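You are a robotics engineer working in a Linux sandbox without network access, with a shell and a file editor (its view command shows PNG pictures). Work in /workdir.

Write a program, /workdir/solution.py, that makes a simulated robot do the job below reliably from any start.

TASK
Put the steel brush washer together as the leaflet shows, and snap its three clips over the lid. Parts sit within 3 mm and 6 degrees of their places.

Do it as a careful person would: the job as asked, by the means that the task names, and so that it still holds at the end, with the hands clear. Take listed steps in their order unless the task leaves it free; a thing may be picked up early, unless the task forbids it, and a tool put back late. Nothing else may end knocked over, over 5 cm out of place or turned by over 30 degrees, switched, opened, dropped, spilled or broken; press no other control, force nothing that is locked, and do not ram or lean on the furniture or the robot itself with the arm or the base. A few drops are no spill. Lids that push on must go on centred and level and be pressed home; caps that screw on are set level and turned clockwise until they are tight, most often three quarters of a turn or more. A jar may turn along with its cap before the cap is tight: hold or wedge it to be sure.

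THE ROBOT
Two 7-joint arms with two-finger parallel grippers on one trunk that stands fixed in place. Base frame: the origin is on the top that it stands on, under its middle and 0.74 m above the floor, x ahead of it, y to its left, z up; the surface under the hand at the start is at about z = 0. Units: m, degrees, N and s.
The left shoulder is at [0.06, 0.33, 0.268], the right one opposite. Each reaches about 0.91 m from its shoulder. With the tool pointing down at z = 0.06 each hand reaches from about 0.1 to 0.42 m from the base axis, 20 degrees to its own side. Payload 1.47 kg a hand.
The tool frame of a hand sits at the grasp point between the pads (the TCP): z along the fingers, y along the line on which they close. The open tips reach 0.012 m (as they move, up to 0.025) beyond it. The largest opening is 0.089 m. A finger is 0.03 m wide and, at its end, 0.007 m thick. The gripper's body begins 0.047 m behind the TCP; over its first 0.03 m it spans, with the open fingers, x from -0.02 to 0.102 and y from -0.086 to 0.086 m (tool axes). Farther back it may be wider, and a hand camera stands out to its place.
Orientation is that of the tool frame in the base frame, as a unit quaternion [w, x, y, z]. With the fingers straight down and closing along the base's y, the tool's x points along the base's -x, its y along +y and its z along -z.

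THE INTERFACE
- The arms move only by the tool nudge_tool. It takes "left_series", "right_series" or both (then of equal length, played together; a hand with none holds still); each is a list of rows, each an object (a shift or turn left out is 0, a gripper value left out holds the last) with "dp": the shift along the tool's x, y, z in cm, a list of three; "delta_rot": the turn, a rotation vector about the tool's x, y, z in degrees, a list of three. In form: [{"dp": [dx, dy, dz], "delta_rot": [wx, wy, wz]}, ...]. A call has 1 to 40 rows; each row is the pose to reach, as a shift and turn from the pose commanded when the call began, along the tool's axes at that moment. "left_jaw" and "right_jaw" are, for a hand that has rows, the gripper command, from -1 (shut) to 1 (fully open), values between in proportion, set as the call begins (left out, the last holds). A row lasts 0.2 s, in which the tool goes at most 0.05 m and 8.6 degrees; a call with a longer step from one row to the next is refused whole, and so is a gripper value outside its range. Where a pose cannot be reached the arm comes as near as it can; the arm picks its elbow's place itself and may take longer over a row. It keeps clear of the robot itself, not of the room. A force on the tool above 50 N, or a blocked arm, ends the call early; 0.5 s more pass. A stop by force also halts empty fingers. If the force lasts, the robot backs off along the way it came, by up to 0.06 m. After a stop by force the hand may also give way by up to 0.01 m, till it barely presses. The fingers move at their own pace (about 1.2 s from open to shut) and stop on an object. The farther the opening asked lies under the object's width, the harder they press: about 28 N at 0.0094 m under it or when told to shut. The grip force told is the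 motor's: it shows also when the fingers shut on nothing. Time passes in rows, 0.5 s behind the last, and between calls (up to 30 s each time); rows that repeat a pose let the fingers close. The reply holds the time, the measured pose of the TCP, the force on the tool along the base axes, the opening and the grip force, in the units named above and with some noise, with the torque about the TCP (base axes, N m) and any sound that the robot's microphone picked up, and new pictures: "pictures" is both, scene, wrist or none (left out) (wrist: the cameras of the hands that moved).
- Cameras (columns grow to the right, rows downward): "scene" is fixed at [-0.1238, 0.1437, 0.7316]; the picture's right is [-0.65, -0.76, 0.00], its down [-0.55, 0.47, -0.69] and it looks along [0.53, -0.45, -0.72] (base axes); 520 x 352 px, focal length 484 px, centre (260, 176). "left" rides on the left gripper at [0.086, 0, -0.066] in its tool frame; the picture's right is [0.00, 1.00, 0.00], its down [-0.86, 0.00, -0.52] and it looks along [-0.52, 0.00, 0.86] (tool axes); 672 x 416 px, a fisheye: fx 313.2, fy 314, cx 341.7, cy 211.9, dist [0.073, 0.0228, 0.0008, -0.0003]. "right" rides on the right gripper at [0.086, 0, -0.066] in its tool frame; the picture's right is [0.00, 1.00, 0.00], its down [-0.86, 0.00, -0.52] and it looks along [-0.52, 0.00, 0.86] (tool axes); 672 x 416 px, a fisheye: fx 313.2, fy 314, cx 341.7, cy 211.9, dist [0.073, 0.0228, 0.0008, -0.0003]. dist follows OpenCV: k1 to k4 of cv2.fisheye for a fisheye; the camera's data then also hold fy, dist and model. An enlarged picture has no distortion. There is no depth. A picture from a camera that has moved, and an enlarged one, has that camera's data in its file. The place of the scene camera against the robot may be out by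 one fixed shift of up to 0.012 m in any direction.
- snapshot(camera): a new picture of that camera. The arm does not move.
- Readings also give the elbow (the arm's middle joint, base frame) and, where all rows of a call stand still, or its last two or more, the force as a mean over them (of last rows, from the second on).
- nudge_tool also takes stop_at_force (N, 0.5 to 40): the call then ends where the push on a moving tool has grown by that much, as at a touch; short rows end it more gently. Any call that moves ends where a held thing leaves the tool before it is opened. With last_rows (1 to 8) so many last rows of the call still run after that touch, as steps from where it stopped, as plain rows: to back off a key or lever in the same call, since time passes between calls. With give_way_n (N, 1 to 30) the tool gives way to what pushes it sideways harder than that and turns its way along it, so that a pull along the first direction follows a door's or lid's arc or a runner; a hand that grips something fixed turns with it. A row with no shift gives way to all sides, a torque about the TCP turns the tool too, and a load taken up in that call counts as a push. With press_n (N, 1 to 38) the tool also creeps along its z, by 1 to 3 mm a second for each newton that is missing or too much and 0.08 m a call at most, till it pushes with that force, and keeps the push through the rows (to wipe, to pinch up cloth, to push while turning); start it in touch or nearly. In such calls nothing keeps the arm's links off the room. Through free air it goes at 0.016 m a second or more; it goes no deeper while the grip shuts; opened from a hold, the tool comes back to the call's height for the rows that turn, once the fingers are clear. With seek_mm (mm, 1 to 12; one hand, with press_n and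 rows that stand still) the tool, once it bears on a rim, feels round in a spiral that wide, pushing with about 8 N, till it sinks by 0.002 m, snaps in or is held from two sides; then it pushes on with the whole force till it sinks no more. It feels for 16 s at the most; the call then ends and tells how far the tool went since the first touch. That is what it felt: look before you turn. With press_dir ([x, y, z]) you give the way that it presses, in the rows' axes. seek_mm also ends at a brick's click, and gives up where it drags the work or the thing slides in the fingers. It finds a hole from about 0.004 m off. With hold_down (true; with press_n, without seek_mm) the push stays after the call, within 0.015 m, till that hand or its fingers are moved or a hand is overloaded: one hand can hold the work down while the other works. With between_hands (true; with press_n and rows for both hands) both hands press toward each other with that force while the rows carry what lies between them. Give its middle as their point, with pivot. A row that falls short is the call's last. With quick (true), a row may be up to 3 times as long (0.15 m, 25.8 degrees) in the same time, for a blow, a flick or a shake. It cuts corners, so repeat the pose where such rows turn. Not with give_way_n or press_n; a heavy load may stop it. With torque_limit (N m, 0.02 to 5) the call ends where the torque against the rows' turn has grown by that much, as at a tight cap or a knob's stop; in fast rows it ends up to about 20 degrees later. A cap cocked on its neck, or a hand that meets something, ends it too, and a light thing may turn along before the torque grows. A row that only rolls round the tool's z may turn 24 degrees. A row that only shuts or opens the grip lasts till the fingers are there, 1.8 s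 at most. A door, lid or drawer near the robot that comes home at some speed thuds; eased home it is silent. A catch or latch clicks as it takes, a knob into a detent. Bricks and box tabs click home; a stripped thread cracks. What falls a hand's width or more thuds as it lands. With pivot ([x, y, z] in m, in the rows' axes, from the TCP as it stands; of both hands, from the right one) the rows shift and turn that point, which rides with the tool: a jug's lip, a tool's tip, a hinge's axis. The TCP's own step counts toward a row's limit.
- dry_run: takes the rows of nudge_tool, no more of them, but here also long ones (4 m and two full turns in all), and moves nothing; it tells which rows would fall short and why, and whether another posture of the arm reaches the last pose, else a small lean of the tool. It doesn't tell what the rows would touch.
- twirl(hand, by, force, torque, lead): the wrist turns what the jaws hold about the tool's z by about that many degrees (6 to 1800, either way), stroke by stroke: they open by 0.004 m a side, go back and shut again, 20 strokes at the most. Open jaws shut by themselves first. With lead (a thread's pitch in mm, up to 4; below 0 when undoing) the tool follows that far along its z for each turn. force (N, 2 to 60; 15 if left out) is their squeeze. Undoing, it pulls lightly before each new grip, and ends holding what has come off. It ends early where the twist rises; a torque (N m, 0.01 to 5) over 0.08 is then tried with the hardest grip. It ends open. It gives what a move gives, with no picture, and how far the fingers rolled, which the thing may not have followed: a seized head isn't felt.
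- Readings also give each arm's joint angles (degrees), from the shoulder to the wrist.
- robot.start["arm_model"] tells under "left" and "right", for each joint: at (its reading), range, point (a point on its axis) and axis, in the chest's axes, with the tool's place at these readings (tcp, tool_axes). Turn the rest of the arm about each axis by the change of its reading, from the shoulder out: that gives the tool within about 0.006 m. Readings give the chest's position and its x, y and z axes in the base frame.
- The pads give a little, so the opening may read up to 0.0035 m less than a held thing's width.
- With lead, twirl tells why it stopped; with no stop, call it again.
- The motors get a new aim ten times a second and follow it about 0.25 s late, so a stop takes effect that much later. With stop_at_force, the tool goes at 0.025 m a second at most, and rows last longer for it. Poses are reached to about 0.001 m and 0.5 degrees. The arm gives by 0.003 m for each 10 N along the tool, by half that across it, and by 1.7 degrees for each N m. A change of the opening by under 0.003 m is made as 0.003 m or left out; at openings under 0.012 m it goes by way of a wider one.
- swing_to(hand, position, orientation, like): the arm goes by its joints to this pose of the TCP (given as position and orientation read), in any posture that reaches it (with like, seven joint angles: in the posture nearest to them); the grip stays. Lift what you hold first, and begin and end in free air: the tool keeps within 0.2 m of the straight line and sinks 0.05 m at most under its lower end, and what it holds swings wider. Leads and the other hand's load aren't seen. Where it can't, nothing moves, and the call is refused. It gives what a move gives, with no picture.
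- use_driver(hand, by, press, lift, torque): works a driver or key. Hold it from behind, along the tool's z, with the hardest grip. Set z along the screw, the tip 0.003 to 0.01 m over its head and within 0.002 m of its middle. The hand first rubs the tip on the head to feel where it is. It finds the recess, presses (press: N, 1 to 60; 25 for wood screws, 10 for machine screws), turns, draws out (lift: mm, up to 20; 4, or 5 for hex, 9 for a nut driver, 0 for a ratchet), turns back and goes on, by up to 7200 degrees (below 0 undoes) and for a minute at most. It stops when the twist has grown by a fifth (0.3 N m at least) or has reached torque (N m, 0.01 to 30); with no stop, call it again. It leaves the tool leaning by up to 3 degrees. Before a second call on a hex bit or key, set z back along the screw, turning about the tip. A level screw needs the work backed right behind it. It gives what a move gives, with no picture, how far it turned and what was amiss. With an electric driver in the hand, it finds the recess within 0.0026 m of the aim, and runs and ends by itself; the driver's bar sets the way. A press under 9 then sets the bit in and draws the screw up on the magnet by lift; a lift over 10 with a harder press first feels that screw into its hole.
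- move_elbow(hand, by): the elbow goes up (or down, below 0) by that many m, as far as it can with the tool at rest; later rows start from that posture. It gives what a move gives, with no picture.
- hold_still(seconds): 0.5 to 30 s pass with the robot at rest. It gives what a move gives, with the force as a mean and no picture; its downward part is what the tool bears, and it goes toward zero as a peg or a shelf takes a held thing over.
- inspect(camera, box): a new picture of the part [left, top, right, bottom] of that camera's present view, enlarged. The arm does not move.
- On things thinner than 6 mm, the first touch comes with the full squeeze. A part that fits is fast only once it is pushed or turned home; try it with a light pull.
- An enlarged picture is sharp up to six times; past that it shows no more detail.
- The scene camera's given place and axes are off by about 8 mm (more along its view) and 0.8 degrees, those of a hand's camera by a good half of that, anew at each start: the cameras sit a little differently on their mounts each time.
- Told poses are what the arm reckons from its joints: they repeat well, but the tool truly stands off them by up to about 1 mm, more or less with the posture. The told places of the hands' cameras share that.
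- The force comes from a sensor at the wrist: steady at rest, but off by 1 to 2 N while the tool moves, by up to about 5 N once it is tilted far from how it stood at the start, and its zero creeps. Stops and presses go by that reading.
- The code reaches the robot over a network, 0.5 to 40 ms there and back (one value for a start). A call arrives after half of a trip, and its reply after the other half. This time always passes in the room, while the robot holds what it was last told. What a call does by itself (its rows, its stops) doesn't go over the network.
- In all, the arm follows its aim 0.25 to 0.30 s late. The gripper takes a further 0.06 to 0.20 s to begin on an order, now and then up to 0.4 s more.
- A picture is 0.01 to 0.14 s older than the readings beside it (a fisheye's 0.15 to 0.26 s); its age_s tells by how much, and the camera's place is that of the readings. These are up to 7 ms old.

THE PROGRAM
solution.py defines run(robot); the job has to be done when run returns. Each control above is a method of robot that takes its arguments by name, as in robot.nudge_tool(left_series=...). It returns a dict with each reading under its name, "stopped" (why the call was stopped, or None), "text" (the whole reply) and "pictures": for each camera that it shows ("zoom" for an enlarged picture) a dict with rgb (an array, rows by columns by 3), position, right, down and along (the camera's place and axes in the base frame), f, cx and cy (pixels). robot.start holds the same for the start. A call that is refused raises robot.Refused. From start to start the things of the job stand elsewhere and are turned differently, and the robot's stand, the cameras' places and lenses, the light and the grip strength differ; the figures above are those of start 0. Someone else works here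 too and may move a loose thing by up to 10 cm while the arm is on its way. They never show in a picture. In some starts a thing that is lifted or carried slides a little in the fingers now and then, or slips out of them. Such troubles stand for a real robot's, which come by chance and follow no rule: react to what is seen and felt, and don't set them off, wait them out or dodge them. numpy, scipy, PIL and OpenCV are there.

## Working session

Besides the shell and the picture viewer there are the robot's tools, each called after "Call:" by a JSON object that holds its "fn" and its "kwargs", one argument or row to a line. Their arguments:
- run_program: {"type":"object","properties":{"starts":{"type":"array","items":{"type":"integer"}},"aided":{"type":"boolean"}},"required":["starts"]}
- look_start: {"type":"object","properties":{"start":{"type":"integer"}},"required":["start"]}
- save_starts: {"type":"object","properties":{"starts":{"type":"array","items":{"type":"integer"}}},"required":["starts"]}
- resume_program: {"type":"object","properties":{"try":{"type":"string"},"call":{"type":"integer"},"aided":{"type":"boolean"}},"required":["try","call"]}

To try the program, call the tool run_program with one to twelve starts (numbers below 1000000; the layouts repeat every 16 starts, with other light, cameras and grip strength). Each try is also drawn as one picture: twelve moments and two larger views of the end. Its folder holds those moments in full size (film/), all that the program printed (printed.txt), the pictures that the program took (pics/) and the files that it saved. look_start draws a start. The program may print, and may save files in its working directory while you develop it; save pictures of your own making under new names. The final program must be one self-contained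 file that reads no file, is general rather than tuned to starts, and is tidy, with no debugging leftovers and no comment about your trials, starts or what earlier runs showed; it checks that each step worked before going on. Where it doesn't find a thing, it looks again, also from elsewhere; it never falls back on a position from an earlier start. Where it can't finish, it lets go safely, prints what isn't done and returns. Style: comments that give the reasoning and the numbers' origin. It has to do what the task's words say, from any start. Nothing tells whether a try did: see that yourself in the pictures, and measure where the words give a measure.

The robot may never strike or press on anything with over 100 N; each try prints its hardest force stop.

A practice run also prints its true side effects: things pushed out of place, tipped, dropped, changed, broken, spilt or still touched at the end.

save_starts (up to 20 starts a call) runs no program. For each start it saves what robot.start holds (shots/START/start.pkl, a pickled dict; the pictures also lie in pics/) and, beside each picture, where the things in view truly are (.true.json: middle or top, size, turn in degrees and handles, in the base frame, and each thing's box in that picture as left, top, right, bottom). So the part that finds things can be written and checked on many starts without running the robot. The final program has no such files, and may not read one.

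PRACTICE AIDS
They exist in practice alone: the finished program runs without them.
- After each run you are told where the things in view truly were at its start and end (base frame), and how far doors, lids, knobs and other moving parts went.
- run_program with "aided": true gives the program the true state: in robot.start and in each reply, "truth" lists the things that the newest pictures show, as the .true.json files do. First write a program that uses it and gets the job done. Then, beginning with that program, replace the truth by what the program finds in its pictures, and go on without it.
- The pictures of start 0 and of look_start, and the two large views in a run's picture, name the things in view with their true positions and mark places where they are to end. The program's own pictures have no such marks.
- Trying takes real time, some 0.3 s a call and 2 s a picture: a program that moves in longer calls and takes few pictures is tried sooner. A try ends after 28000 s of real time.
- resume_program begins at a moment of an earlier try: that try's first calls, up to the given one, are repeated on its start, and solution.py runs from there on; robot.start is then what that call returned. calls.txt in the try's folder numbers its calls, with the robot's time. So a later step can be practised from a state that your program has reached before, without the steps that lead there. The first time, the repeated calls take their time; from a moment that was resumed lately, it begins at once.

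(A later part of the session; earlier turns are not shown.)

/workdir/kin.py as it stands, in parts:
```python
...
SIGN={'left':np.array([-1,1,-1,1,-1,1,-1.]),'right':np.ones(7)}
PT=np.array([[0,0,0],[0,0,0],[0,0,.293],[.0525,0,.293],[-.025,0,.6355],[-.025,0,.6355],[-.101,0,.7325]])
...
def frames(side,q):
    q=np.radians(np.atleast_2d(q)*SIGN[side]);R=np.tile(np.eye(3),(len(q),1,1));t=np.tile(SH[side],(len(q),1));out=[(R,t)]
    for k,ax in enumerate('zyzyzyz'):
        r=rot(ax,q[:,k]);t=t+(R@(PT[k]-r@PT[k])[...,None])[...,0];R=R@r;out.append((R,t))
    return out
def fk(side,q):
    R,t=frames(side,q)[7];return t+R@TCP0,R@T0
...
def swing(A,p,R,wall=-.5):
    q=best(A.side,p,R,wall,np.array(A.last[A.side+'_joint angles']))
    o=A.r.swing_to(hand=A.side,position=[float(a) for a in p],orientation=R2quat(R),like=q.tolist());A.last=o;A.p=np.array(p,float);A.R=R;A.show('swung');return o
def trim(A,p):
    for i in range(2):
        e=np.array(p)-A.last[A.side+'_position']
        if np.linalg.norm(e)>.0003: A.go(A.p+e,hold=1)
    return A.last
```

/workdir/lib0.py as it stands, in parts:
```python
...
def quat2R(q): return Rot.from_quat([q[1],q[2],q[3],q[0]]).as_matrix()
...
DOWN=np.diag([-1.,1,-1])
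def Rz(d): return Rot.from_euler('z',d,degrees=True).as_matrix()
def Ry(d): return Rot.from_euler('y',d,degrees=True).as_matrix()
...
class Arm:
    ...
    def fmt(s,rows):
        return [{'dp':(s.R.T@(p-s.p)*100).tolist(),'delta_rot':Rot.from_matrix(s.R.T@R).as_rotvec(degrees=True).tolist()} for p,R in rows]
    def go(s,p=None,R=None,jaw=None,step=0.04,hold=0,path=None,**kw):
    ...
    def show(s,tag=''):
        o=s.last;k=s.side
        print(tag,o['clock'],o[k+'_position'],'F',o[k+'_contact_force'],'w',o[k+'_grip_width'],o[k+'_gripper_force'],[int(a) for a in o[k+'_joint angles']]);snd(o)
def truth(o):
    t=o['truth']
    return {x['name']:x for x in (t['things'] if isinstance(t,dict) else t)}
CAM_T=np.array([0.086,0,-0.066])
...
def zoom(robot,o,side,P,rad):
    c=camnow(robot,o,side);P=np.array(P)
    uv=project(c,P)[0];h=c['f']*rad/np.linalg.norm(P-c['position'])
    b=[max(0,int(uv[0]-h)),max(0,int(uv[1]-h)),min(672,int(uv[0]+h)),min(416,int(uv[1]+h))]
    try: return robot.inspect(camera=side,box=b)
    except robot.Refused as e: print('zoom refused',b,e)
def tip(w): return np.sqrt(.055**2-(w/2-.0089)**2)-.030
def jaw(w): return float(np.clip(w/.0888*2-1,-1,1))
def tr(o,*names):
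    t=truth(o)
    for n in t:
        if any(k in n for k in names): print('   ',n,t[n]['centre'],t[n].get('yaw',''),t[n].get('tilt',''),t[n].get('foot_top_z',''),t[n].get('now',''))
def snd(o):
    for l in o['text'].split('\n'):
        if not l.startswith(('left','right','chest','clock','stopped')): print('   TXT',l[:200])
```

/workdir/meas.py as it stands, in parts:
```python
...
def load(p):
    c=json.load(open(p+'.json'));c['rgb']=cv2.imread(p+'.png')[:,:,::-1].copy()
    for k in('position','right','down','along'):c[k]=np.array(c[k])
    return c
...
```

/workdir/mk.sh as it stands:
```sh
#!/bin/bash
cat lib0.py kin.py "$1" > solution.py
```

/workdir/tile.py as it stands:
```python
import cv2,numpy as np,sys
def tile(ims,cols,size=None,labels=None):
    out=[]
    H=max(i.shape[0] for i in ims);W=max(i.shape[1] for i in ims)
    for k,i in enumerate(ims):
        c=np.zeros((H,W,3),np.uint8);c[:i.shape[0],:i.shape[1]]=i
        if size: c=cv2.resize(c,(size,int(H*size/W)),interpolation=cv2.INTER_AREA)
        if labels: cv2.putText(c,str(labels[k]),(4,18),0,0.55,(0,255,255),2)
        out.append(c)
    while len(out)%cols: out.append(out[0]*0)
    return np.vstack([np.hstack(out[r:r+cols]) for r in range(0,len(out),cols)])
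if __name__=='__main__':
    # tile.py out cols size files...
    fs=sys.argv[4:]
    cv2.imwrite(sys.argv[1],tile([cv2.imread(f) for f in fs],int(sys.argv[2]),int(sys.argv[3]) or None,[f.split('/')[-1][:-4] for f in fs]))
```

View /workdir/pics/a.png

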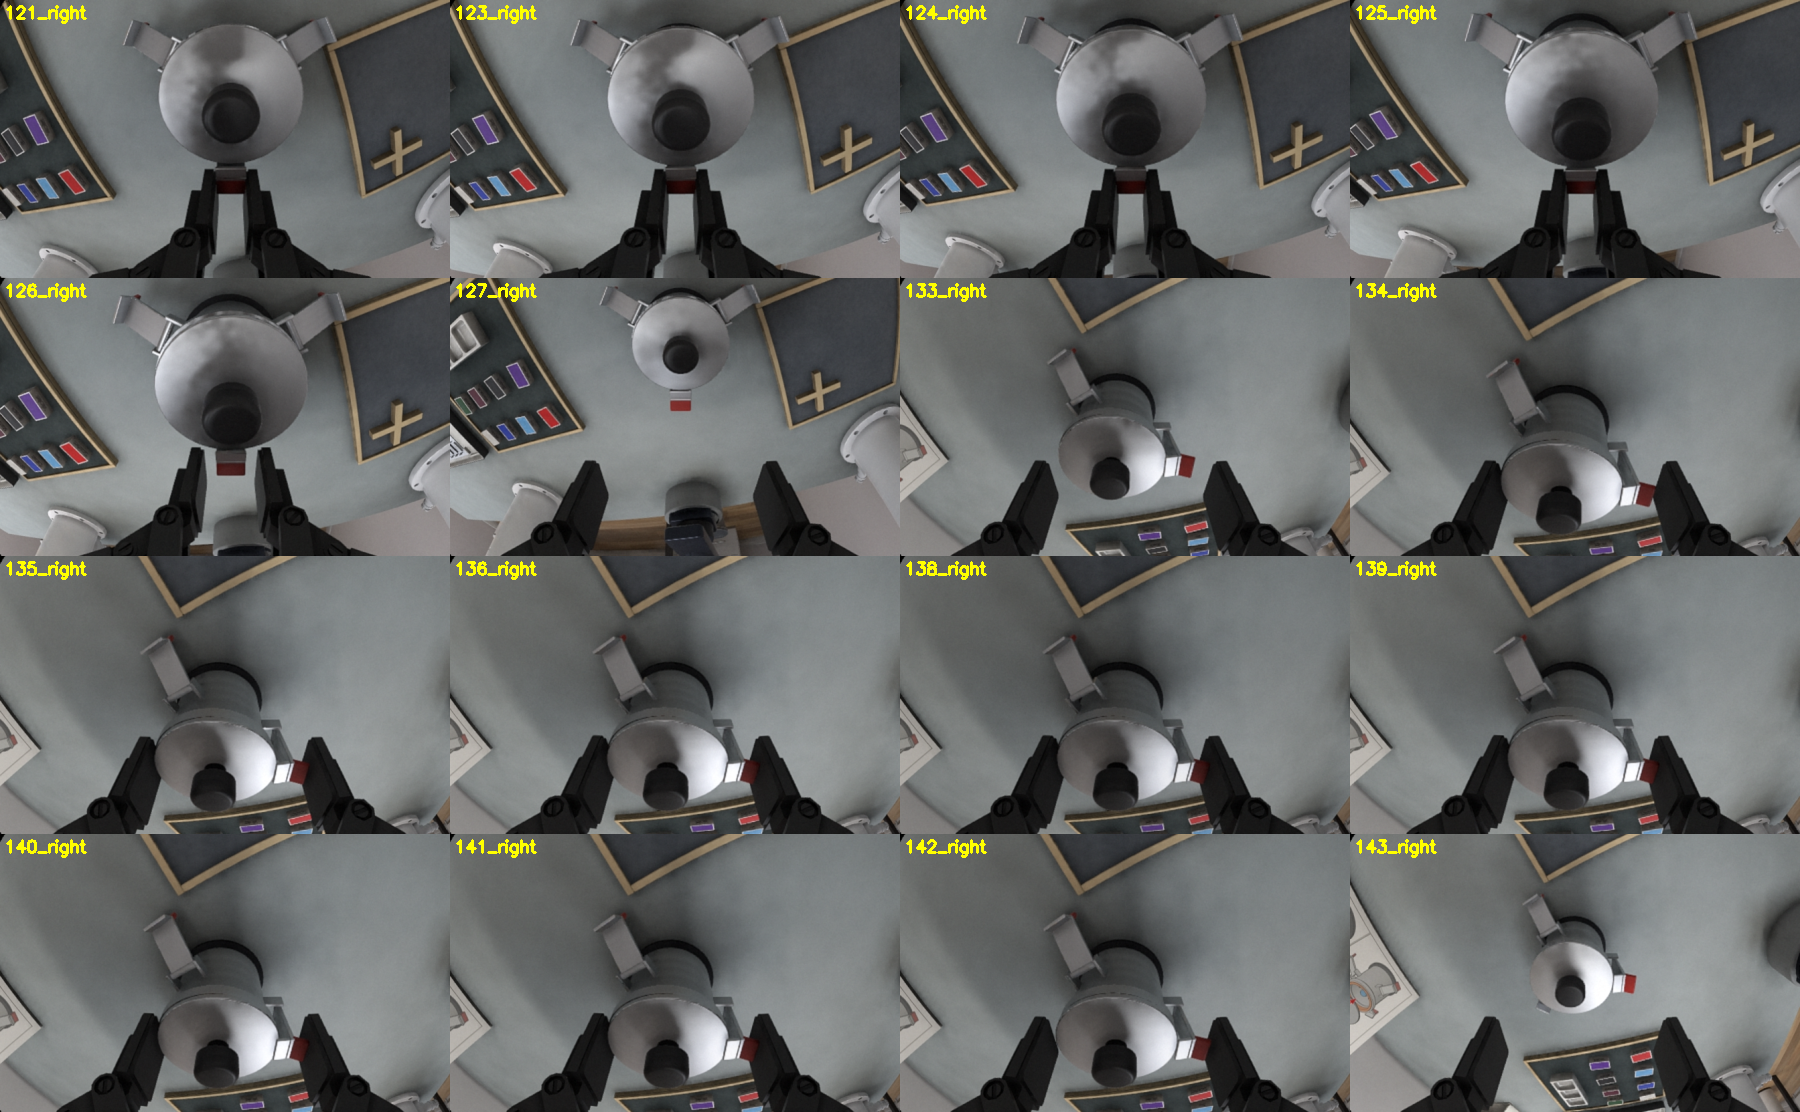

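```bash
cd /workdir
cat > e12.py <<'EOF'
EZ=np.array([0,0,1.])
def run(robot):
    A=Arm(robot,'right');A.show()
    pot=np.array([0.2888,-0.0608]);az=163.9
    a=np.radians(az);er=np.array([np.cos(a),np.sin(a),0]);et=np.cross(EZ,er)
    R0=Rz(az-90)@DOWN
    print(R0.round(2),et)
    T=np.array([*pot,.068])+er*.038
    xh=R0[:,0]
    for tl,dist,h in ((45,.15,.075),):
        R=R0@Ry(-tl)
        if (R@[1,0,0])[2]>0: R=R0@Ry(tl)
        cam=T+xh*dist;cam[2]=h
        p=cam-R@CAM_T
        print(p,R.round(2))
        try: swing(A,p+EZ*.06,R)
        except robot.Refused as e: print(e);A.go(p+EZ*.06,R)
        o=A.go(p,R,pictures='wrist',hold=3,stop_at_force=10);A.show()
        zoom(robot,o,'right',T,0.028)
        zoom(robot,o,'right',T-er*.025-EZ*.015,0.055)
EOF
./mk.sh e12.py
```

```text
(no output)
```

Call:
{"fn": "resume_program", "kwargs": {
  "try": "013_start2",
  "call": 113,
  "aided": true
}}

```text
start 2: the program ran to its end; ended at 189 s after 4 calls; force stops 0; side effects: none; picture: runs/014_start2/film.png
truly, at the start (base frame, m): steel brush washer middle [0.295, -0.057, 0.033], turned 134.0 degrees; sieve basket middle [0.409, -0.327, 0.025], turned 80.0 degrees; blue scrubber middle [0.301, -0.386, 0.023], turned -131.0 degrees; orange sealing ring middle [0.182, -0.202, 0.018], turned -79.0 degrees; brush washer lid middle [0.395, -0.183, 0.015], turned -161.0 degrees; first toggle clip middle [0.332, -0.021, 0.033], turned to 115.0 degrees (shut 0.0, open 115.0); third toggle clip middle [0.305, -0.112, 0.033], turned to 115.0 degrees (shut 0.0, open 115.0); second toggle clip middle [0.24, -0.043, 0.033], turned to 115.0 degrees (shut 0.0, open 115.0); draining tray middle [0.229, -0.233, 0.007], turned -79.0 degrees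; brush washer leaflet middle [0.626, -0.266, 0.133], turned -89.0 degrees; violet watercolour pan middle [0.307, 0.127, 0.012], turned -96.0 degrees; three well mixing dish middle [0.377, 0.197, 0.014], turned -90.0 degrees; black watercolour pan middle [0.307, 0.176, 0.012], turned -87.0 degrees; scarlet watercolour pan middle [0.243, 0.127, 0.012], turned -85.0 degrees; large pan tray middle [0.315, 0.197, 0.005], turned -90.0 degrees; sky watercolour pan middle [0.243, 0.173, 0.012], turned -96.0 degrees
truly, at the end (base frame, m): steel brush washer middle [0.292, -0.058, 0.033], turned 134.0 degrees; orange sealing ring middle [0.289, -0.06, 0.064], turned -79.0 degrees; brush washer lid middle [0.289, -0.061, 0.075], turned -161.0 degrees; second toggle clip middle [0.251, -0.049, 0.062], turned to 7.2 degrees (shut 0.0, open 115.0); third toggle clip middle [0.303, -0.114, 0.033], turned to 115.0 degrees (shut 0.0, open 115.0); first toggle clip middle [0.33, -0.022, 0.033], turned to 115.0 degrees (shut 0.0, open 115.0); draining tray middle [0.229, -0.233, 0.007], turned -79.0 degrees; scarlet watercolour pan middle [0.243, 0.127, 0.012], turned -85.0 degrees; violet watercolour pan middle [0.307, 0.127, 0.012], turned -96.0 degrees; sky watercolour pan middle [0.243, 0.173, 0.012], turned -96.0 degrees; black watercolour pan middle [0.307, 0.176, 0.012], turned -87.0 degrees; large pan tray middle [0.315, 0.197, 0.005], turned -90.0 degrees; maroon watercolour pan middle [0.307, 0.221, 0.012], turned -92.0 degrees; cobalt watercolour pan middle [0.243, 0.22, 0.012], turned -93.0 degrees; three well mixing dish middle [0.377, 0.197, 0.014], turned -90.0 degrees; forest watercolour pan middle [0.307, 0.265, 0.012], turned -97.0 degrees
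truly, parts that move: first toggle clip turns from 0 (shut) to 115 (open) degrees: 115 at the start, 115 to 115 on the way, 115 at the end; third toggle clip turns from 0 (shut) to 115 (open) degrees: 115 at the start, 115 to 115 on the way, 115 at the end; second toggle clip turns from 0 (shut) to 115 (open) degrees: 115 at the start, 4.8 to 115 on the way, 7.2 at the end
 183.2 [0.2816, -0.0571, 0.1402] F [-0.3, 0.2, -0.3] w 0.0888 0.1 [111, 32, -78, 120, -142, -58, -60]
[[-0.28 -0.96  0.  ]
 [-0.96  0.28  0.  ]
 [ 0.    0.   -1.  ]] [-0.27731465 -0.96077915  0.        ]
[ 0.24049904 -0.09111415  0.08914214] [[-0.2  -0.96  0.2 ]
 [-0.68  0.28  0.68]
 [-0.71  0.   -0.71]]
best [ 117.   54. -107.  174.  -78.  -88. -141.] 0.081 0.057
swung 185.6 [0.2408, -0.0912, 0.1494] F [0.1, 0.3, -0.2] w 0.0888 0.0 [117, 53, -107, 174, -77, -88, -141]
 189.2 [0.2406, -0.0912, 0.0893] F [0.0, 0.3, -0.1] w 0.0888 0.0 [98, 40, -77, 177, -60, -81, -162]
```

```bash
cd /workdir && python3 tile.py pics/a.png 3 0 $(ls runs/014_start2/pics/*.png | tail -3); ls runs/014_start2/pics/*.png | tail -3
```

```text
runs/014_start2/pics/147_right.png
runs/014_start2/pics/148_zoom.png
runs/014_start2/pics/149_zoom.png
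```

View /workdir/pics/a.png

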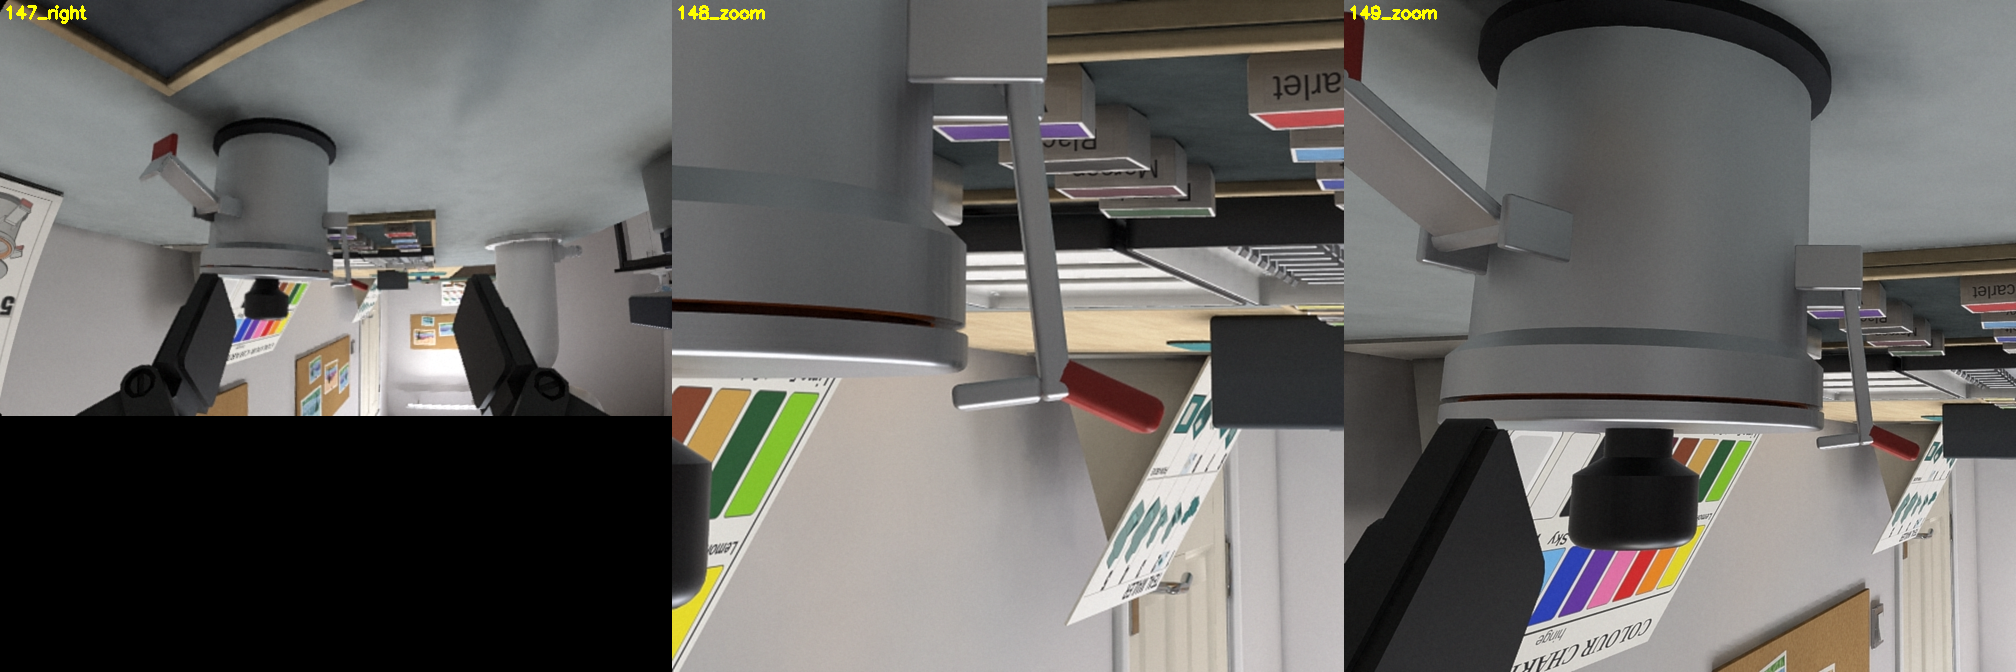

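```bash
cd /workdir && cat > e13.py <<'EOF'
EZ=np.array([0,0,1.])
def paddle(pot,az,lam,r,h,w,depth):
    # -x face of the fingers passes through (r,h); tips reach depth beyond it
    a=np.radians(az);er=np.array([np.cos(a),np.sin(a),0])
    u=lambda d: er*np.sin(np.radians(d))+EZ*np.cos(np.radians(d))
    z=-u(lam);x=u(lam+90);R=np.stack([x,np.cross(z,x),z],1)
    return np.array([*pot,h])+er*r+x*.015-z*(tip(w)-depth),R
def run(robot):
    A=Arm(robot,'right');B=Arm(robot,'left');A.show();B.show()
    pot=np.array([0.2888,-0.0608]);az=163.9
    p,R=paddle(pot,az+180,15,.036,.06,.02,.008)
    A.go(jaw=jaw(.02),hold=3)
    swing(A,p+EZ*.08,R);A.go(p);trim(A,p);A.show('back')
    p,R=paddle(pot,az+180,15,.032,.06,.02,.008);A.go(p,hold=2);A.show('back');tr(A.last if 'truth' in A.last else A.go(pictures='wrist'),'steel')
    p,R=paddle(pot,az,15,.056,.073,0,.008)
    B.go(jaw=-1,hold=6)
    swing(B,p+EZ*.08,R);B.go(p);trim(B,p);o=B.go(pictures='both');B.show('push');tr(o,'second','steel')
    for r in np.arange(.050,.028,-.0015):
        p,R=paddle(pot,az,15,r,.073,0,.008)
        o=B.go(p,hold=3,pictures='wrist');B.show('r%.4f'%r);print('   ',o['right_position'],o['right_contact_force']);tr(o,'second','steel')
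        t=truth(o)
        if o['stopped'] or t.get('second toggle clip',{}).get('now',9)<1: break
    p,R=paddle(pot,az,15,.06,.073,0,.008)
    o=B.go(p,pictures='both',hold=3);tr(o,'second','steel','lid')
EOF
./mk.sh e13.py
```

```text
(no output)
```

Call:
{"fn": "resume_program", "kwargs": {
  "try": "013_start2",
  "call": 113,
  "aided": true
}}

```text
start 2: the program ran to its end; ended at 222 s after 26 calls; force stops 0; side effects: bw clip1 is still touched; picture: runs/015_start2/film.png
truly, at the start (base frame, m): steel brush washer middle [0.295, -0.057, 0.033], turned 134.0 degrees; sieve basket middle [0.409, -0.327, 0.025], turned 80.0 degrees; blue scrubber middle [0.301, -0.386, 0.023], turned -131.0 degrees; orange sealing ring middle [0.182, -0.202, 0.018], turned -79.0 degrees; brush washer lid middle [0.395, -0.183, 0.015], turned -161.0 degrees; first toggle clip middle [0.332, -0.021, 0.033], turned to 115.0 degrees (shut 0.0, open 115.0); third toggle clip middle [0.305, -0.112, 0.033], turned to 115.0 degrees (shut 0.0, open 115.0); second toggle clip middle [0.24, -0.043, 0.033], turned to 115.0 degrees (shut 0.0, open 115.0); draining tray middle [0.229, -0.233, 0.007], turned -79.0 degrees; brush washer leaflet middle [0.626, -0.266, 0.133], turned -89.0 degrees; violet watercolour pan middle [0.307, 0.127, 0.012], turned -96.0 degrees; three well mixing dish middle [0.377, 0.197, 0.014], turned -90.0 degrees; black watercolour pan middle [0.307, 0.176, 0.012], turned -87.0 degrees; scarlet watercolour pan middle [0.243, 0.127, 0.012], turned -85.0 degrees; large pan tray middle [0.315, 0.197, 0.005], turned -90.0 degrees; sky watercolour pan middle [0.243, 0.173, 0.012], turned -96.0 degrees
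truly, at the end (base frame, m): steel brush washer middle [0.281, -0.056, 0.033], turned 134.0 degrees; brush washer lid middle [0.28, -0.058, 0.075], turned -161.0 degrees; third toggle clip middle [0.293, -0.111, 0.033], turned to 115.0 degrees (shut 0.0, open 115.0); first toggle clip middle [0.319, -0.02, 0.033], turned to 115.0 degrees (shut 0.0, open 115.0); scarlet watercolour pan middle [0.243, 0.127, 0.012], turned -85.0 degrees; draining tray middle [0.229, -0.233, 0.007], turned -79.0 degrees; violet watercolour pan middle [0.307, 0.127, 0.012], turned -96.0 degrees; sky watercolour pan middle [0.243, 0.173, 0.012], turned -96.0 degrees; black watercolour pan middle [0.307, 0.176, 0.012], turned -87.0 degrees; large pan tray middle [0.315, 0.197, 0.005], turned -90.0 degrees; cobalt watercolour pan middle [0.243, 0.22, 0.012], turned -93.0 degrees; three well mixing dish middle [0.377, 0.197, 0.014], turned -90.0 degrees; maroon watercolour pan middle [0.307, 0.221, 0.012], turned -92.0 degrees; white watercolour pan middle [0.243, 0.266, 0.012], turned -86.0 degrees; forest watercolour pan middle [0.307, 0.265, 0.012], turned -97.0 degrees; brush washer leaflet middle [0.626, -0.266, 0.133], turned -89.0 degrees
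truly, parts that move: first toggle clip turns from 0 (shut) to 115 (open) degrees: 115 at the start, 115 to 115 on the way, 115 at the end; third toggle clip turns from 0 (shut) to 115 (open) degrees: 115 at the start, 115 to 115 on the way, 115 at the end; second toggle clip turns from 0 (shut) to 115 (open) degrees: 115 at the start, 5.8 to 115 on the way, 7.1 at the end
.4, -1.2]
    steel brush washer [0.293, -0.059, 0.035] 135.0 3 [-0.001, 0.071] 
    second toggle clip [0.254, -0.051, 0.066]    6.4
r0.0395 210.5 [0.2291, -0.0449, 0.0853] F [-8.0, 0.8, 1.2] w 0.0 22.0 [65, 0, 3, 147, -26, 26, -104]
    [0.3419, -0.0764, 0.0727] [7.6, -1.6, -1.3]
    steel brush washer [0.293, -0.06, 0.035] 136.0 4 [-0.001, 0.072] 
    second toggle clip [0.254, -0.053, 0.067]    6.3
r0.0380 211.8 [0.2301, -0.0445, 0.0844] F [-8.6, 0.8, 1.3] w 0.0 21.7 [65, 0, 2, 147, -26, 26, -105]
    [0.3423, -0.0765, 0.0729] [8.4, -1.7, -1.6]
    steel brush washer [0.294, -0.06, 0.035] 135.0 4 [-0.002, 0.072] 
    second toggle clip [0.255, -0.052, 0.067]    6.3
r0.0365 213.2 [0.2312, -0.0448, 0.0843] F [-9.3, 0.9, 1.7] w 0.0 21.6 [65, 0, 2, 147, -26, 26, -105]
    [0.3428, -0.0767, 0.0729] [9.2, -1.8, -1.7]
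    steel brush washer [0.294, -0.06, 0.036] 135.0 5 [-0.002, 0.073] 
    second toggle clip [0.256, -0.053, 0.068]    6.2
r0.0350 214.6 [0.2323, -0.0453, 0.0843] F [-9.8, 1.4, 1.8] w 0.0 21.8 [65, 0, 2, 146, -26, 26, -105]
    [0.3432, -0.0767, 0.0727] [10.1, -2.0, -1.9]
    steel brush washer [0.294, -0.06, 0.036] 136.0 5 [-0.002, 0.074] 
    second toggle clip [0.256, -0.053, 0.069]    6.1
r0.0335 216.0 [0.234, -0.0456, 0.084] F [-10.9, 1.6, 1.8] w 0.0 22.1 [65, 0, 2, 146, -26, 26, -105]
    [0.3438, -0.0771, 0.0729] [11.4, -2.4, -2.2]
    steel brush washer [0.295, -0.06, 0.036] 135.0 6 [-0.002, 0.075] 
    second toggle clip [0.257, -0.053, 0.07]    6.0
r0.0320 217.4 [0.2347, -0.0464, 0.085] F [-11.2, 2.2, 2.1] w 0.0 22.0 [65, 0, 2, 146, -26, 26, -105]
    [0.3443, -0.0774, 0.0729] [12.2, -2.8, -2.5]
    steel brush washer [0.295, -0.06, 0.037] 136.0 7 [-0.002, 0.076] 
    second toggle clip [0.258, -0.054, 0.07]    5.9
r0.0305 218.8 [0.2357, -0.0464, 0.0847] F [-11.9, 2.2, 2.2] w 0.0 22.5 [64, 0, 2, 146, -26, 26, -105]
    [0.345, -0.0775, 0.0728] [13.2, -2.9, -2.7]
    steel brush washer [0.295, -0.06, 0.037] 135.0 8 [-0.003, 0.077] 
    second toggle clip [0.259, -0.054, 0.071]    5.8
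r0.0290 220.2 [0.2374, -0.0466, 0.0846] F [-11.5, 2.3, 2.5] w 0.0 22.3 [64, 0, 2, 146, -26, 26, -106]
    [0.3442, -0.0774, 0.0727] [11.6, -2.9, -2.5]
    steel brush washer [0.293, -0.06, 0.039] 135.0 11 [-0.004, 0.081] 
    second toggle clip [0.258, -0.054, 0.075]    6.2
    steel brush washer [0.281, -0.056, 0.033] 134.0 0 [0.0, 0.066] 
    brush washer lid [0.28, -0.058, 0.075] -161.0 0 [0.06, 0.09] 
    second toggle clip [0.24, -0.047, 0.062]    7.1
```

```bash
cd /workdir && head -40 runs/015_start2/printed.txt; ls runs/015_start2/pics/*.png | tail -22 | xargs -n1 basename | tr '\n' ' '; python3 tile.py pics/a.png 3 0 $(ls runs/015_start2/pics/*scene.png | tail -2) $(ls runs/015_start2/pics/*left.png | tail -2|head -1)
```

```text
 183.2 [0.2816, -0.0571, 0.1402] F [-0.3, 0.2, -0.3] w 0.0888 0.1 [111, 32, -78, 120, -142, -58, -60]
 183.2 [0.3305, 0.1993, 0.3298] F [0.1, -0.3, -0.5] w 0.0888 0.1 [27, -34, -1, 131, 0, 83, -153]
best [  42.   24.  -11.  102. -163.  -65. -141.] 0.115 0.25
swung 187.9 [0.3413, -0.0762, 0.1527] F [-0.4, 0.0, -0.1] w 0.02 0.1 [41, 24, -10, 102, -163, -65, -140]
back 188.9 [0.3418, -0.076, 0.0724] F [-0.1, -0.1, -0.1] w 0.02 0.2 [39, 31, -8, 105, -161, -55, -144]
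back 190.1 [0.3385, -0.0751, 0.0729] F [1.5, -0.1, -0.2] w 0.02 0.0 [39, 31, -8, 106, -161, -54, -144]
    steel brush washer [0.291, -0.058, 0.033] 134.0 0 [0.0, 0.066] 
best [  71.  -13.    1.  145.  -19.   41. -111.] 0.426 0.179
swung 195.7 [0.2168, -0.0402, 0.1647] F [0.2, -1.0, 0.2] w 0.0 17.9 [69, -13, 2, 144, -18, 41, -111]
push 199.3 [0.2174, -0.0405, 0.0848] F [0.1, -0.6, 0.2] w 0.0 18.1 [66, -2, 3, 148, -26, 26, -102]
    steel brush washer [0.291, -0.058, 0.033] 134.0 0 [0.0, 0.066] 
    second toggle clip [0.25, -0.049, 0.062]    7.2
r0.0500 200.7 [0.2221, -0.0415, 0.0847] F [-2.3, 0.0, 0.1] w 0.0 22.5 [65, -1, 3, 148, -26, 26, -103]
    [0.3385, -0.0751, 0.0729] [1.2, -0.3, -0.3]
    steel brush washer [0.291, -0.058, 0.033] 134.0 0 [0.0, 0.066] 
    second toggle clip [0.25, -0.05, 0.062]    6.9
r0.0485 202.1 [0.2233, -0.0424, 0.0849] F [-3.6, 0.4, 0.6] w 0.0 21.9 [65, -1, 3, 148, -26, 26, -103]
    [0.339, -0.0753, 0.0729] [2.5, -0.5, -0.5]
    steel brush washer [0.291, -0.058, 0.033] 135.0 1 [0.0, 0.067] 
    second toggle clip [0.251, -0.05, 0.063]    6.8
r0.0470 203.5 [0.224, -0.0431, 0.0849] F [-4.2, 0.1, 0.8] w 0.0 21.8 [65, -1, 3, 147, -26, 26, -103]
    [0.3394, -0.0754, 0.0727] [3.2, -0.6, -0.5]
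    steel brush washer [0.292, -0.059, 0.034] 135.0 1 [0.0, 0.068] 
    second toggle clip [0.251, -0.051, 0.063]    6.7
r0.0455 204.9 [0.2251, -0.043, 0.085] F [-5.0, 0.4, 0.8] w 0.0 22.2 [65, -1, 3, 147, -26, 26, -104]
    [0.3399, -0.0755, 0.0728] [4.0, -0.8, -0.7]
    steel brush washer [0.292, -0.059, 0.034] 135.0 2 [-0.001, 0.068] 
    second toggle clip [0.252, -0.051, 0.064]    6.6
r0.0440 206.3 [0.2261, -0.0434, 0.0852] F [-5.7, 0.4, 0.9] w 0.0 21.8 [65, -1, 3, 147, -26, 26, -104]
    [0.3403, -0.0759, 0.0729] [4.9, -1.1, -0.9]
    steel brush washer [0.292, -0.059, 0.034] 135.0 2 [-0.001, 0.069] 
    second toggle clip [0.253, -0.051, 0.065]    6.5
r0.0425 207.7 [0.227, -0.044, 0.0851] F [-6.6, 0.8, 1.2] w 0.0 21.8 [65, -1, 3, 147, -26, 26, -104]
    [0.3408, -0.076, 0.0729] [5.8, -1.1, -0.8]
    steel brush washer [0.293, -0.059, 0.035] 135.0 3 [-0.001, 0.07] 
    second toggle clip [0.253, -0.052, 0.065]    6.5
r0.0410 209.1 [0.2281, -0.0437, 0.0851] F [-7.4, 0.8, 1.3] w 0.0 22.0 [65, -1, 3, 147, -26, 26, -104]
    [0.3414, -0.0762, 0.0727] [6.8, -1.4, -1.2]
    steel brush washer [0.293, -0.059, 0.035] 135.0 3 [-0.001, 0.071] 
    second toggle clip [0.254, -0.051, 0.066]    6.4
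146_right.png 146_scene.png 157_left.png 157_scene.png 158_left.png 159_left.png 160_left.png 161_left.png 162_left.png 163_left.png 164_left.png 165_left.png 167_left.png 168_left.png 169_left.png 170_left.png 171_left.png 172_left.png 173_left.png 174_left.png 174_scene.png 
```

View /workdir/pics/a.png

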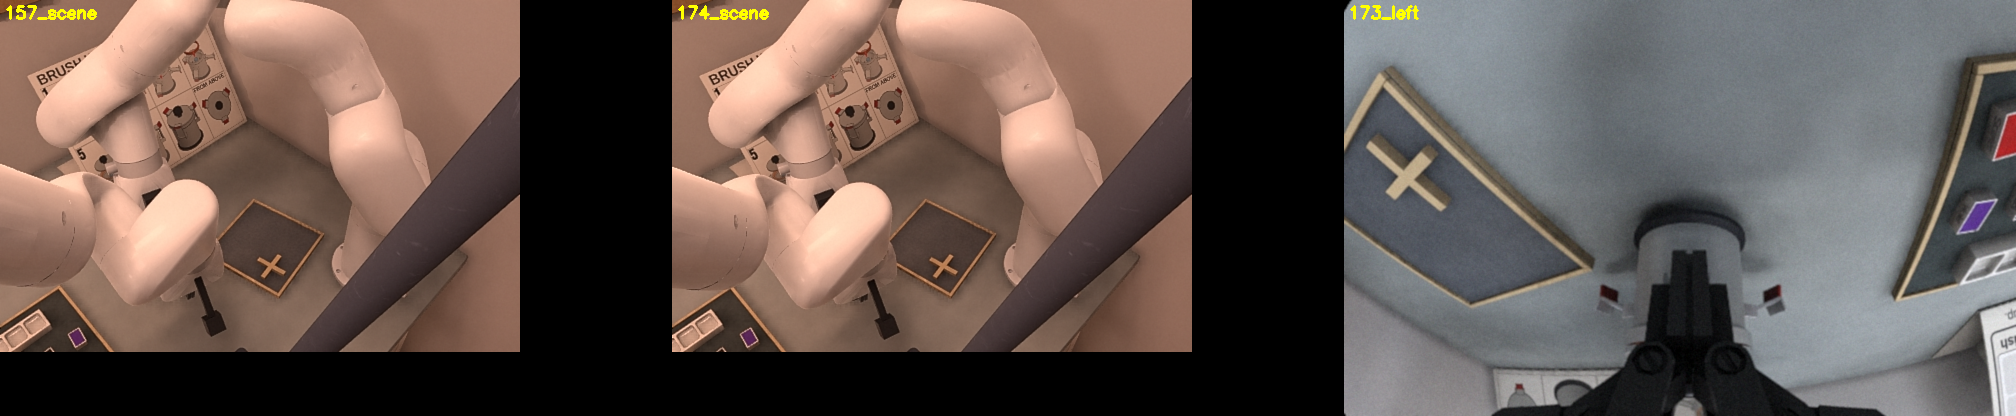

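```bash
cd /workdir
cat > e14.py <<'EOF'
EZ=np.array([0,0,1.])
def paddle(pot,az,lam,r,h,depth,flip):
    # back of the shut fingers passes through (r,h); tips reach depth beyond it
    a=np.radians(az);er=np.array([np.cos(a),np.sin(a),0])
    u=lambda d: er*np.sin(np.radians(d))+EZ*np.cos(np.radians(d))
    z=-u(lam);n=u(lam+90);y=n*flip;R=np.stack([np.cross(y,z),y,z],1)
    return np.array([*pot,h])+er*r+n*.007-z*(tip(0)-depth),R
def run(robot):
    A=Arm(robot,'right');B=Arm(robot,'left');A.show();B.show()
    pot=np.array([0.2888,-0.0608]);az=163.9
    A.go(jaw=-1,hold=6);B.go(jaw=-1,hold=6)
    fa=lambda r:paddle(pot,az+180,15,r,.0625,0,FA)
    fb=lambda r:paddle(pot,az,15,r,.073,.0045,FB)
    for FA in (1,-1):
        p,R=fa(.037)
        try: swing(A,p+EZ*.08,R);break
        except robot.Refused as e: print(e)
    A.go(p);trim(A,p);A.show('back')
    for FB in (1,-1):
        p,R=fb(.06)
        try: swing(B,p+EZ*.08,R);break
        except robot.Refused as e: print(e)
    B.go(p);trim(B,p);o=B.go(pictures='both');B.show('push');tr(o,'second','steel')
    da,db=A.p-fa(.037)[0],B.p-fb(.06)[0]
    T=np.array([*pot,.07])+np.array([np.cos(np.radians(az)),np.sin(np.radians(az)),0])*.05
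    for k,d in enumerate(np.arange(0,.03,.0015)):
        ra=[(fa(.0332-d)[0]+da,A.R)]*3;rb=[(fb(.0515-d)[0]+db,B.R)]*3
        o=robot.nudge_tool(right_series=A.fmt(ra),left_series=B.fmt(rb),pictures='wrist');A.p=ra[0][0];B.p=rb[0][0];A.last=B.last=o
        print('d %.4f'%d,o['left_position'],o['left_contact_force'],o['right_position'],o['right_contact_force'],Rot.from_matrix(B.R.T@quat2R(o['left_orientation'])).as_rotvec(degrees=True).round(1),Rot.from_matrix(A.R.T@quat2R(o['right_orientation'])).as_rotvec(degrees=True).round(1));snd(o);tr(o,'second','steel')
        if k%4==0: zoom(robot,o,'left',T,.03)
        t=truth(o)
        if o['stopped'] or t.get('second toggle clip',{}).get('now',9)<1: break
    zoom(robot,o,'left',T,.03)
    ra=[(fa(.04)[0]+da,A.R)]*3;rb=[(fb(.06)[0]+db,B.R)]*3
    o=robot.nudge_tool(right_series=A.fmt(ra),left_series=B.fmt(rb),pictures='both');tr(o,'second','steel','lid');snd(o)
    zoom(robot,o,'left',T,.03)
EOF
./mk.sh e14.py
```

```text
(no output)
```

Call:
{"fn": "resume_program", "kwargs": {
  "try": "013_start2",
  "call": 113,
  "aided": true
}}

```text
start 2: the program ran to its end; ended at 222 s after 37 calls; force stops 0; side effects: none; picture: runs/016_start2/film.png
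truly, at the start (base frame, m): steel brush washer middle [0.295, -0.057, 0.033], turned 134.0 degrees; sieve basket middle [0.409, -0.327, 0.025], turned 80.0 degrees; blue scrubber middle [0.301, -0.386, 0.023], turned -131.0 degrees; orange sealing ring middle [0.182, -0.202, 0.018], turned -79.0 degrees; brush washer lid middle [0.395, -0.183, 0.015], turned -161.0 degrees; first toggle clip middle [0.332, -0.021, 0.033], turned to 115.0 degrees (shut 0.0, open 115.0); third toggle clip middle [0.305, -0.112, 0.033], turned to 115.0 degrees (shut 0.0, open 115.0); second toggle clip middle [0.24, -0.043, 0.033], turned to 115.0 degrees (shut 0.0, open 115.0); draining tray middle [0.229, -0.233, 0.007], turned -79.0 degrees; brush washer leaflet middle [0.626, -0.266, 0.133], turned -89.0 degrees; violet watercolour pan middle [0.307, 0.127, 0.012], turned -96.0 degrees; three well mixing dish middle [0.377, 0.197, 0.014], turned -90.0 degrees; black watercolour pan middle [0.307, 0.176, 0.012], turned -87.0 degrees; scarlet watercolour pan middle [0.243, 0.127, 0.012], turned -85.0 degrees; large pan tray middle [0.315, 0.197, 0.005], turned -90.0 degrees; sky watercolour pan middle [0.243, 0.173, 0.012], turned -96.0 degrees
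truly, at the end (base frame, m): steel brush washer middle [0.288, -0.057, 0.033], turned 134.0 degrees; brush washer lid middle [0.285, -0.059, 0.075], turned -161.0 degrees; second toggle clip middle [0.25, -0.048, 0.062], turned to 0.0 degrees (shut 0.0, open 115.0); third toggle clip middle [0.299, -0.112, 0.033], turned to 115.0 degrees (shut 0.0, open 115.0); first toggle clip middle [0.326, -0.021, 0.033], turned to 115.0 degrees (shut 0.0, open 115.0); scarlet watercolour pan middle [0.243, 0.127, 0.012], turned -85.0 degrees; violet watercolour pan middle [0.307, 0.127, 0.012], turned -96.0 degrees; draining tray middle [0.229, -0.233, 0.007], turned -79.0 degrees; sky watercolour pan middle [0.243, 0.173, 0.012], turned -96.0 degrees; black watercolour pan middle [0.307, 0.176, 0.012], turned -87.0 degrees; large pan tray middle [0.315, 0.197, 0.005], turned -90.0 degrees; three well mixing dish middle [0.377, 0.197, 0.014], turned -90.0 degrees; maroon watercolour pan middle [0.307, 0.221, 0.012], turned -92.0 degrees; forest watercolour pan middle [0.307, 0.265, 0.012], turned -97.0 degrees; brush washer leaflet middle [0.626, -0.266, 0.133], turned -89.0 degrees
truly, parts that move: first toggle clip turns from 0 (shut) to 115 (open) degrees: 115 at the start, 115 to 115 on the way, 115 at the end; third toggle clip turns from 0 (shut) to 115 (open) degrees: 115 at the start, 115 to 115 on the way, 115 at the end; second toggle clip turns from 0 (shut) to 115 (open) degrees: 115 at the start, -0 to 115 on the way, 0 at the end
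econd toggle clip [0.25, -0.049, 0.062]    6.7
d 0.0060 [0.23, -0.0442, 0.0901] [-7.3, 2.1, 1.7] [0.3312, -0.0729, 0.0849] [8.0, -2.3, -1.1] [-0.3 -0.   0.1] [-0.8 -0.1  0.2]
    steel brush washer [0.29, -0.058, 0.033] 133.0 0 [0.0, 0.066] 
    second toggle clip [0.25, -0.049, 0.062]    6.4
d 0.0075 [0.2301, -0.0444, 0.0899] [-9.8, 3.9, 3.1] [0.331, -0.0728, 0.0849] [9.3, -3.2, -1.4] [-0.4 -0.1  0.1] [-0.9  0.   0.2]
    steel brush washer [0.29, -0.058, 0.033] 134.0 0 [0.0, 0.066] 
    second toggle clip [0.25, -0.049, 0.062]    6.1
d 0.0090 [0.2304, -0.0445, 0.09] [-11.8, 3.3, 1.9] [0.3308, -0.0729, 0.0849] [11.4, -3.3, -1.7] [-0.5  0.   0.3] [-1.2 -0.   0.3]
    steel brush washer [0.29, -0.058, 0.033] 134.0 0 [0.0, 0.066] 
    second toggle clip [0.25, -0.049, 0.062]    5.8
d 0.0105 [0.2307, -0.045, 0.0901] [-13.7, 4.3, 2.5] [0.3308, -0.0728, 0.0849] [12.4, -4.7, 0.3] [-0.6 -0.2  0.4] [-1.2 -0.   0.3]
    steel brush washer [0.29, -0.058, 0.033] 134.0 0 [0.0, 0.066] 
    second toggle clip [0.25, -0.049, 0.062]    5.6
d 0.0120 [0.2308, -0.0452, 0.0901] [-15.7, 4.9, 4.7] [0.3305, -0.0727, 0.0849] [14.6, -4.6, 0.0] [-0.7 -0.1  0.5] [-1.3  0.2  0.4]
    steel brush washer [0.29, -0.058, 0.033] 134.0 0 [0.0, 0.066] 
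    second toggle clip [0.25, -0.049, 0.062]    5.5
d 0.0135 [0.2311, -0.0454, 0.0902] [-19.5, 7.1, 6.2] [0.3304, -0.0727, 0.0849] [18.1, -5.7, -0.7] [-0.8 -0.1  0.4] [-1.5  0.1  0.4]
    steel brush washer [0.29, -0.058, 0.033] 134.0 0 [0.0, 0.066] 
    second toggle clip [0.25, -0.05, 0.062]    5.0
d 0.0150 [0.2313, -0.0458, 0.0901] [-22.3, 7.5, 6.8] [0.3303, -0.0727, 0.0849] [19.6, -7.0, -1.1] [-0.9 -0.1  0.5] [-1.7  0.1  0.4]
    steel brush washer [0.291, -0.058, 0.033] 134.0 0 [0.0, 0.066] 
    second toggle clip [0.25, -0.05, 0.062]    4.7
d 0.0165 [0.2313, -0.0459, 0.0901] [-22.6, 7.8, 7.1] [0.3301, -0.0728, 0.085] [22.0, -6.5, -2.0] [-0.9 -0.1  0.5] [-1.8  0.3  0.6]
    steel brush washer [0.291, -0.058, 0.033] 134.0 0 [0.0, 0.066] 
    second toggle clip [0.25, -0.05, 0.062]    4.7
d 0.0180 [0.2334, -0.0468, 0.0908] [-23.0, 8.5, 7.8] [0.3298, -0.073, 0.0854] [24.1, -6.6, -2.2] [-0.9 -0.1  0.5] [-1.9  0.5  0.7]
   TXT heard: click
    steel brush washer [0.29, -0.059, 0.033] 134.0 0 [0.0, 0.066] 
    second toggle clip [0.252, -0.051, 0.062]    -0.0
    steel brush washer [0.288, -0.057, 0.033] 134.0 0 [0.0, 0.066] 
    brush washer lid [0.285, -0.059, 0.075] -161.0 0 [0.06, 0.09] 
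    second toggle clip [0.25, -0.048, 0.062]    0.0
```

```bash
cd /workdir
cat > t_ik.py <<'EOF'
import numpy as np
from kin import *
def jac(side,q):
    F=frames(side,q);p,R=fk(side,q);J=[]
    for k,ax in enumerate('zyzyzyz'):
        Rk,tk=F[k+1];a=Rk[:,:,2 if ax=='z' else 1]*SIGN[side][k];o=tk+Rk@PT[k]
        J.append(np.concatenate([np.cross(a,p-o),a],1))
    return p,R,np.stack(J,-1)
def track(side,q0,q1,n=30):
    p0,R0=fk(side,q0);p1,R1=fk(side,q1);q=np.array([q0],float);rv=Rot.from_matrix(R0[0].T@R1[0]).as_rotvec()
    for s in np.linspace(0,1,n)[1:]:
        for _ in range(2):
            p,R,J=jac(side,q);e=np.r_[(p0+(p1-p0)*s-p)[0],Rot.from_matrix(R0[0]@Rot.from_rotvec(rv*s).as_matrix()@R[0].T).as_rotvec()]
            q=q+np.degrees(np.linalg.pinv(J[0])@e)
    print(q[0].round(),q1)
track('right',[140,28,-80,124,-163,-47,-112],[127,36,-66,128,-152,-35,-119])
track('right',[127,36,-66,128,-152,-35,-119],[83,30,-46,123,-134,-55,-157])
track('right',[58,21,-43,115,-161,-50,-84],[51,29,-36,118,-153,-40,-92])
track('right',[58,20,-42,115,-162,-50,-84],[79,20,-37,118,-163,-46,-57])
track('right',[76,1,-42,138,-141,-44,-23],[70,17,-41,146,-114,-40,-57])
track('right',[117,53,-107,174,-77,-88,-141],[98,40,-77,177,-60,-81,-162])
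track('right',[91,23,-49,122,-148,-50,-142],[110,32,-77,121,-141,-57,-61])
track('left',[69,-13,2,144,-18,41,-111],[66,-2,3,148,-26,26,-102])
EOF
python3 t_ik.py; python3 - <<'EOF'
import pickle,json,glob
for s in range(16):
    d=pickle.load(open(f'/workdir/shots/{s}/start.pkl','rb'))
    T={}
    for f in glob.glob(f'/workdir/shots/{s}/pics/*.true.json'):
        t=json.load(open(f));t=t['things'] if isinstance(t,dict) else t
        for x in t:T[x['name']]=x
    g=lambda n:[round(a,3) for a in T[n]['centre'][:2]] if n in T else None
    print(s,'pot',g('steel brush washer'),T['steel brush washer']['yaw'],'b',g('sieve basket'),'s',g('blue scrubber'),'r',g('orange sealing ring'),'l',g('brush washer lid'),'leaf',g('brush washer leaflet'),T['brush washer leaflet']['yaw'],'pan',g('large pan tray'),[int(a) for a in d['right_joint angles']])
print(d.keys()); print(d['pictures']['left'].keys())
EOF
```

```text
[ 126.   35.  -65.  128. -154.  -35. -117.] [127, 36, -66, 128, -152, -35, -119]
[  83.   30.  -46.  123. -134.  -55. -157.] [83, 30, -46, 123, -134, -55, -157]
[  51.   29.  -36.  118. -153.  -40.  -92.] [51, 29, -36, 118, -153, -40, -92]
[  80.   20.  -38.  118. -162.  -46.  -58.] [79, 20, -37, 118, -163, -46, -57]
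[  67.   16.  -38.  146. -115.  -39.  -56.] [70, 17, -41, 146, -114, -40, -57]
[ 100.   47.  -77.  176.  -59.  -87. -158.] [98, 40, -77, 177, -60, -81, -162]
[ 111.   33.  -78.  121. -139.  -58.  -63.] [110, 32, -77, 121, -141, -57, -61]
[  67.   -2.    2.  148.  -26.   26. -102.] [66, -2, 3, 148, -26, 26, -102]
0 pot [0.353, -0.122] 157.0 b [0.366, -0.306] s [0.228, -0.121] r [0.208, -0.263] l [0.175, -0.454] leaf [0.553, -0.275] -85.0 pan [0.265, 0.147] [-60, -60, 23, 137, 20, 100, 135]
1 pot [0.302, -0.245] 18.0 b [0.426, -0.188] s [0.465, -0.494] r [0.291, -0.353] l [0.311, -0.509] leaf [0.614, -0.365] -90.0 pan [0.315, 0.097] [-69, -15, 39, 108, 10, 83, 147]
2 pot [0.295, -0.057] 134.0 b [0.409, -0.327] s [0.301, -0.386] r [0.182, -0.202] l [0.395, -0.183] leaf [0.626, -0.266] -89.0 pan [0.315, 0.197] [-54, -63, 28, 150, 25, 89, 138]
3 pot [0.256, -0.275] -85.0 b [0.373, -0.156] s [0.191, -0.185] r [0.262, -0.45] l [0.165, -0.574] leaf [0.564, -0.353] -90.0 pan [0.265, 0.047] [-57, -23, 21, 126, 9, 75, 140]
4 pot [0.283, -0.121] -99.0 b [0.155, -0.173] s [0.441, -0.158] r [0.295, -0.255] l [0.419, -0.436] leaf [0.602, -0.265] -91.0 pan [0.315, 0.197] [-59, -58, 23, 133, 20, 102, 137]
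5 pot [0.321, -0.06] 178.0 b [0.18, -0.215] s [0.419, -0.062] r [0.295, -0.255] l [0.383, -0.434] leaf [0.606, -0.236] -84.0 pan [0.315, 0.197] [-65, -64, 37, 141, 33, 96, 137]
6 pot [0.287, -0.014] -132.0 b [0.373, -0.371] s [0.394, -0.276] r [0.206, -0.151] l [0.214, -0.406] leaf [0.614, -0.201] -86.0 pan [0.315, 0.197] [-59, -58, 24, 133, 20, 102, 137]Traceback (most recent call last):
  File "<stdin>", line 9, in <module>
KeyError: 'brush washer leaflet'
```

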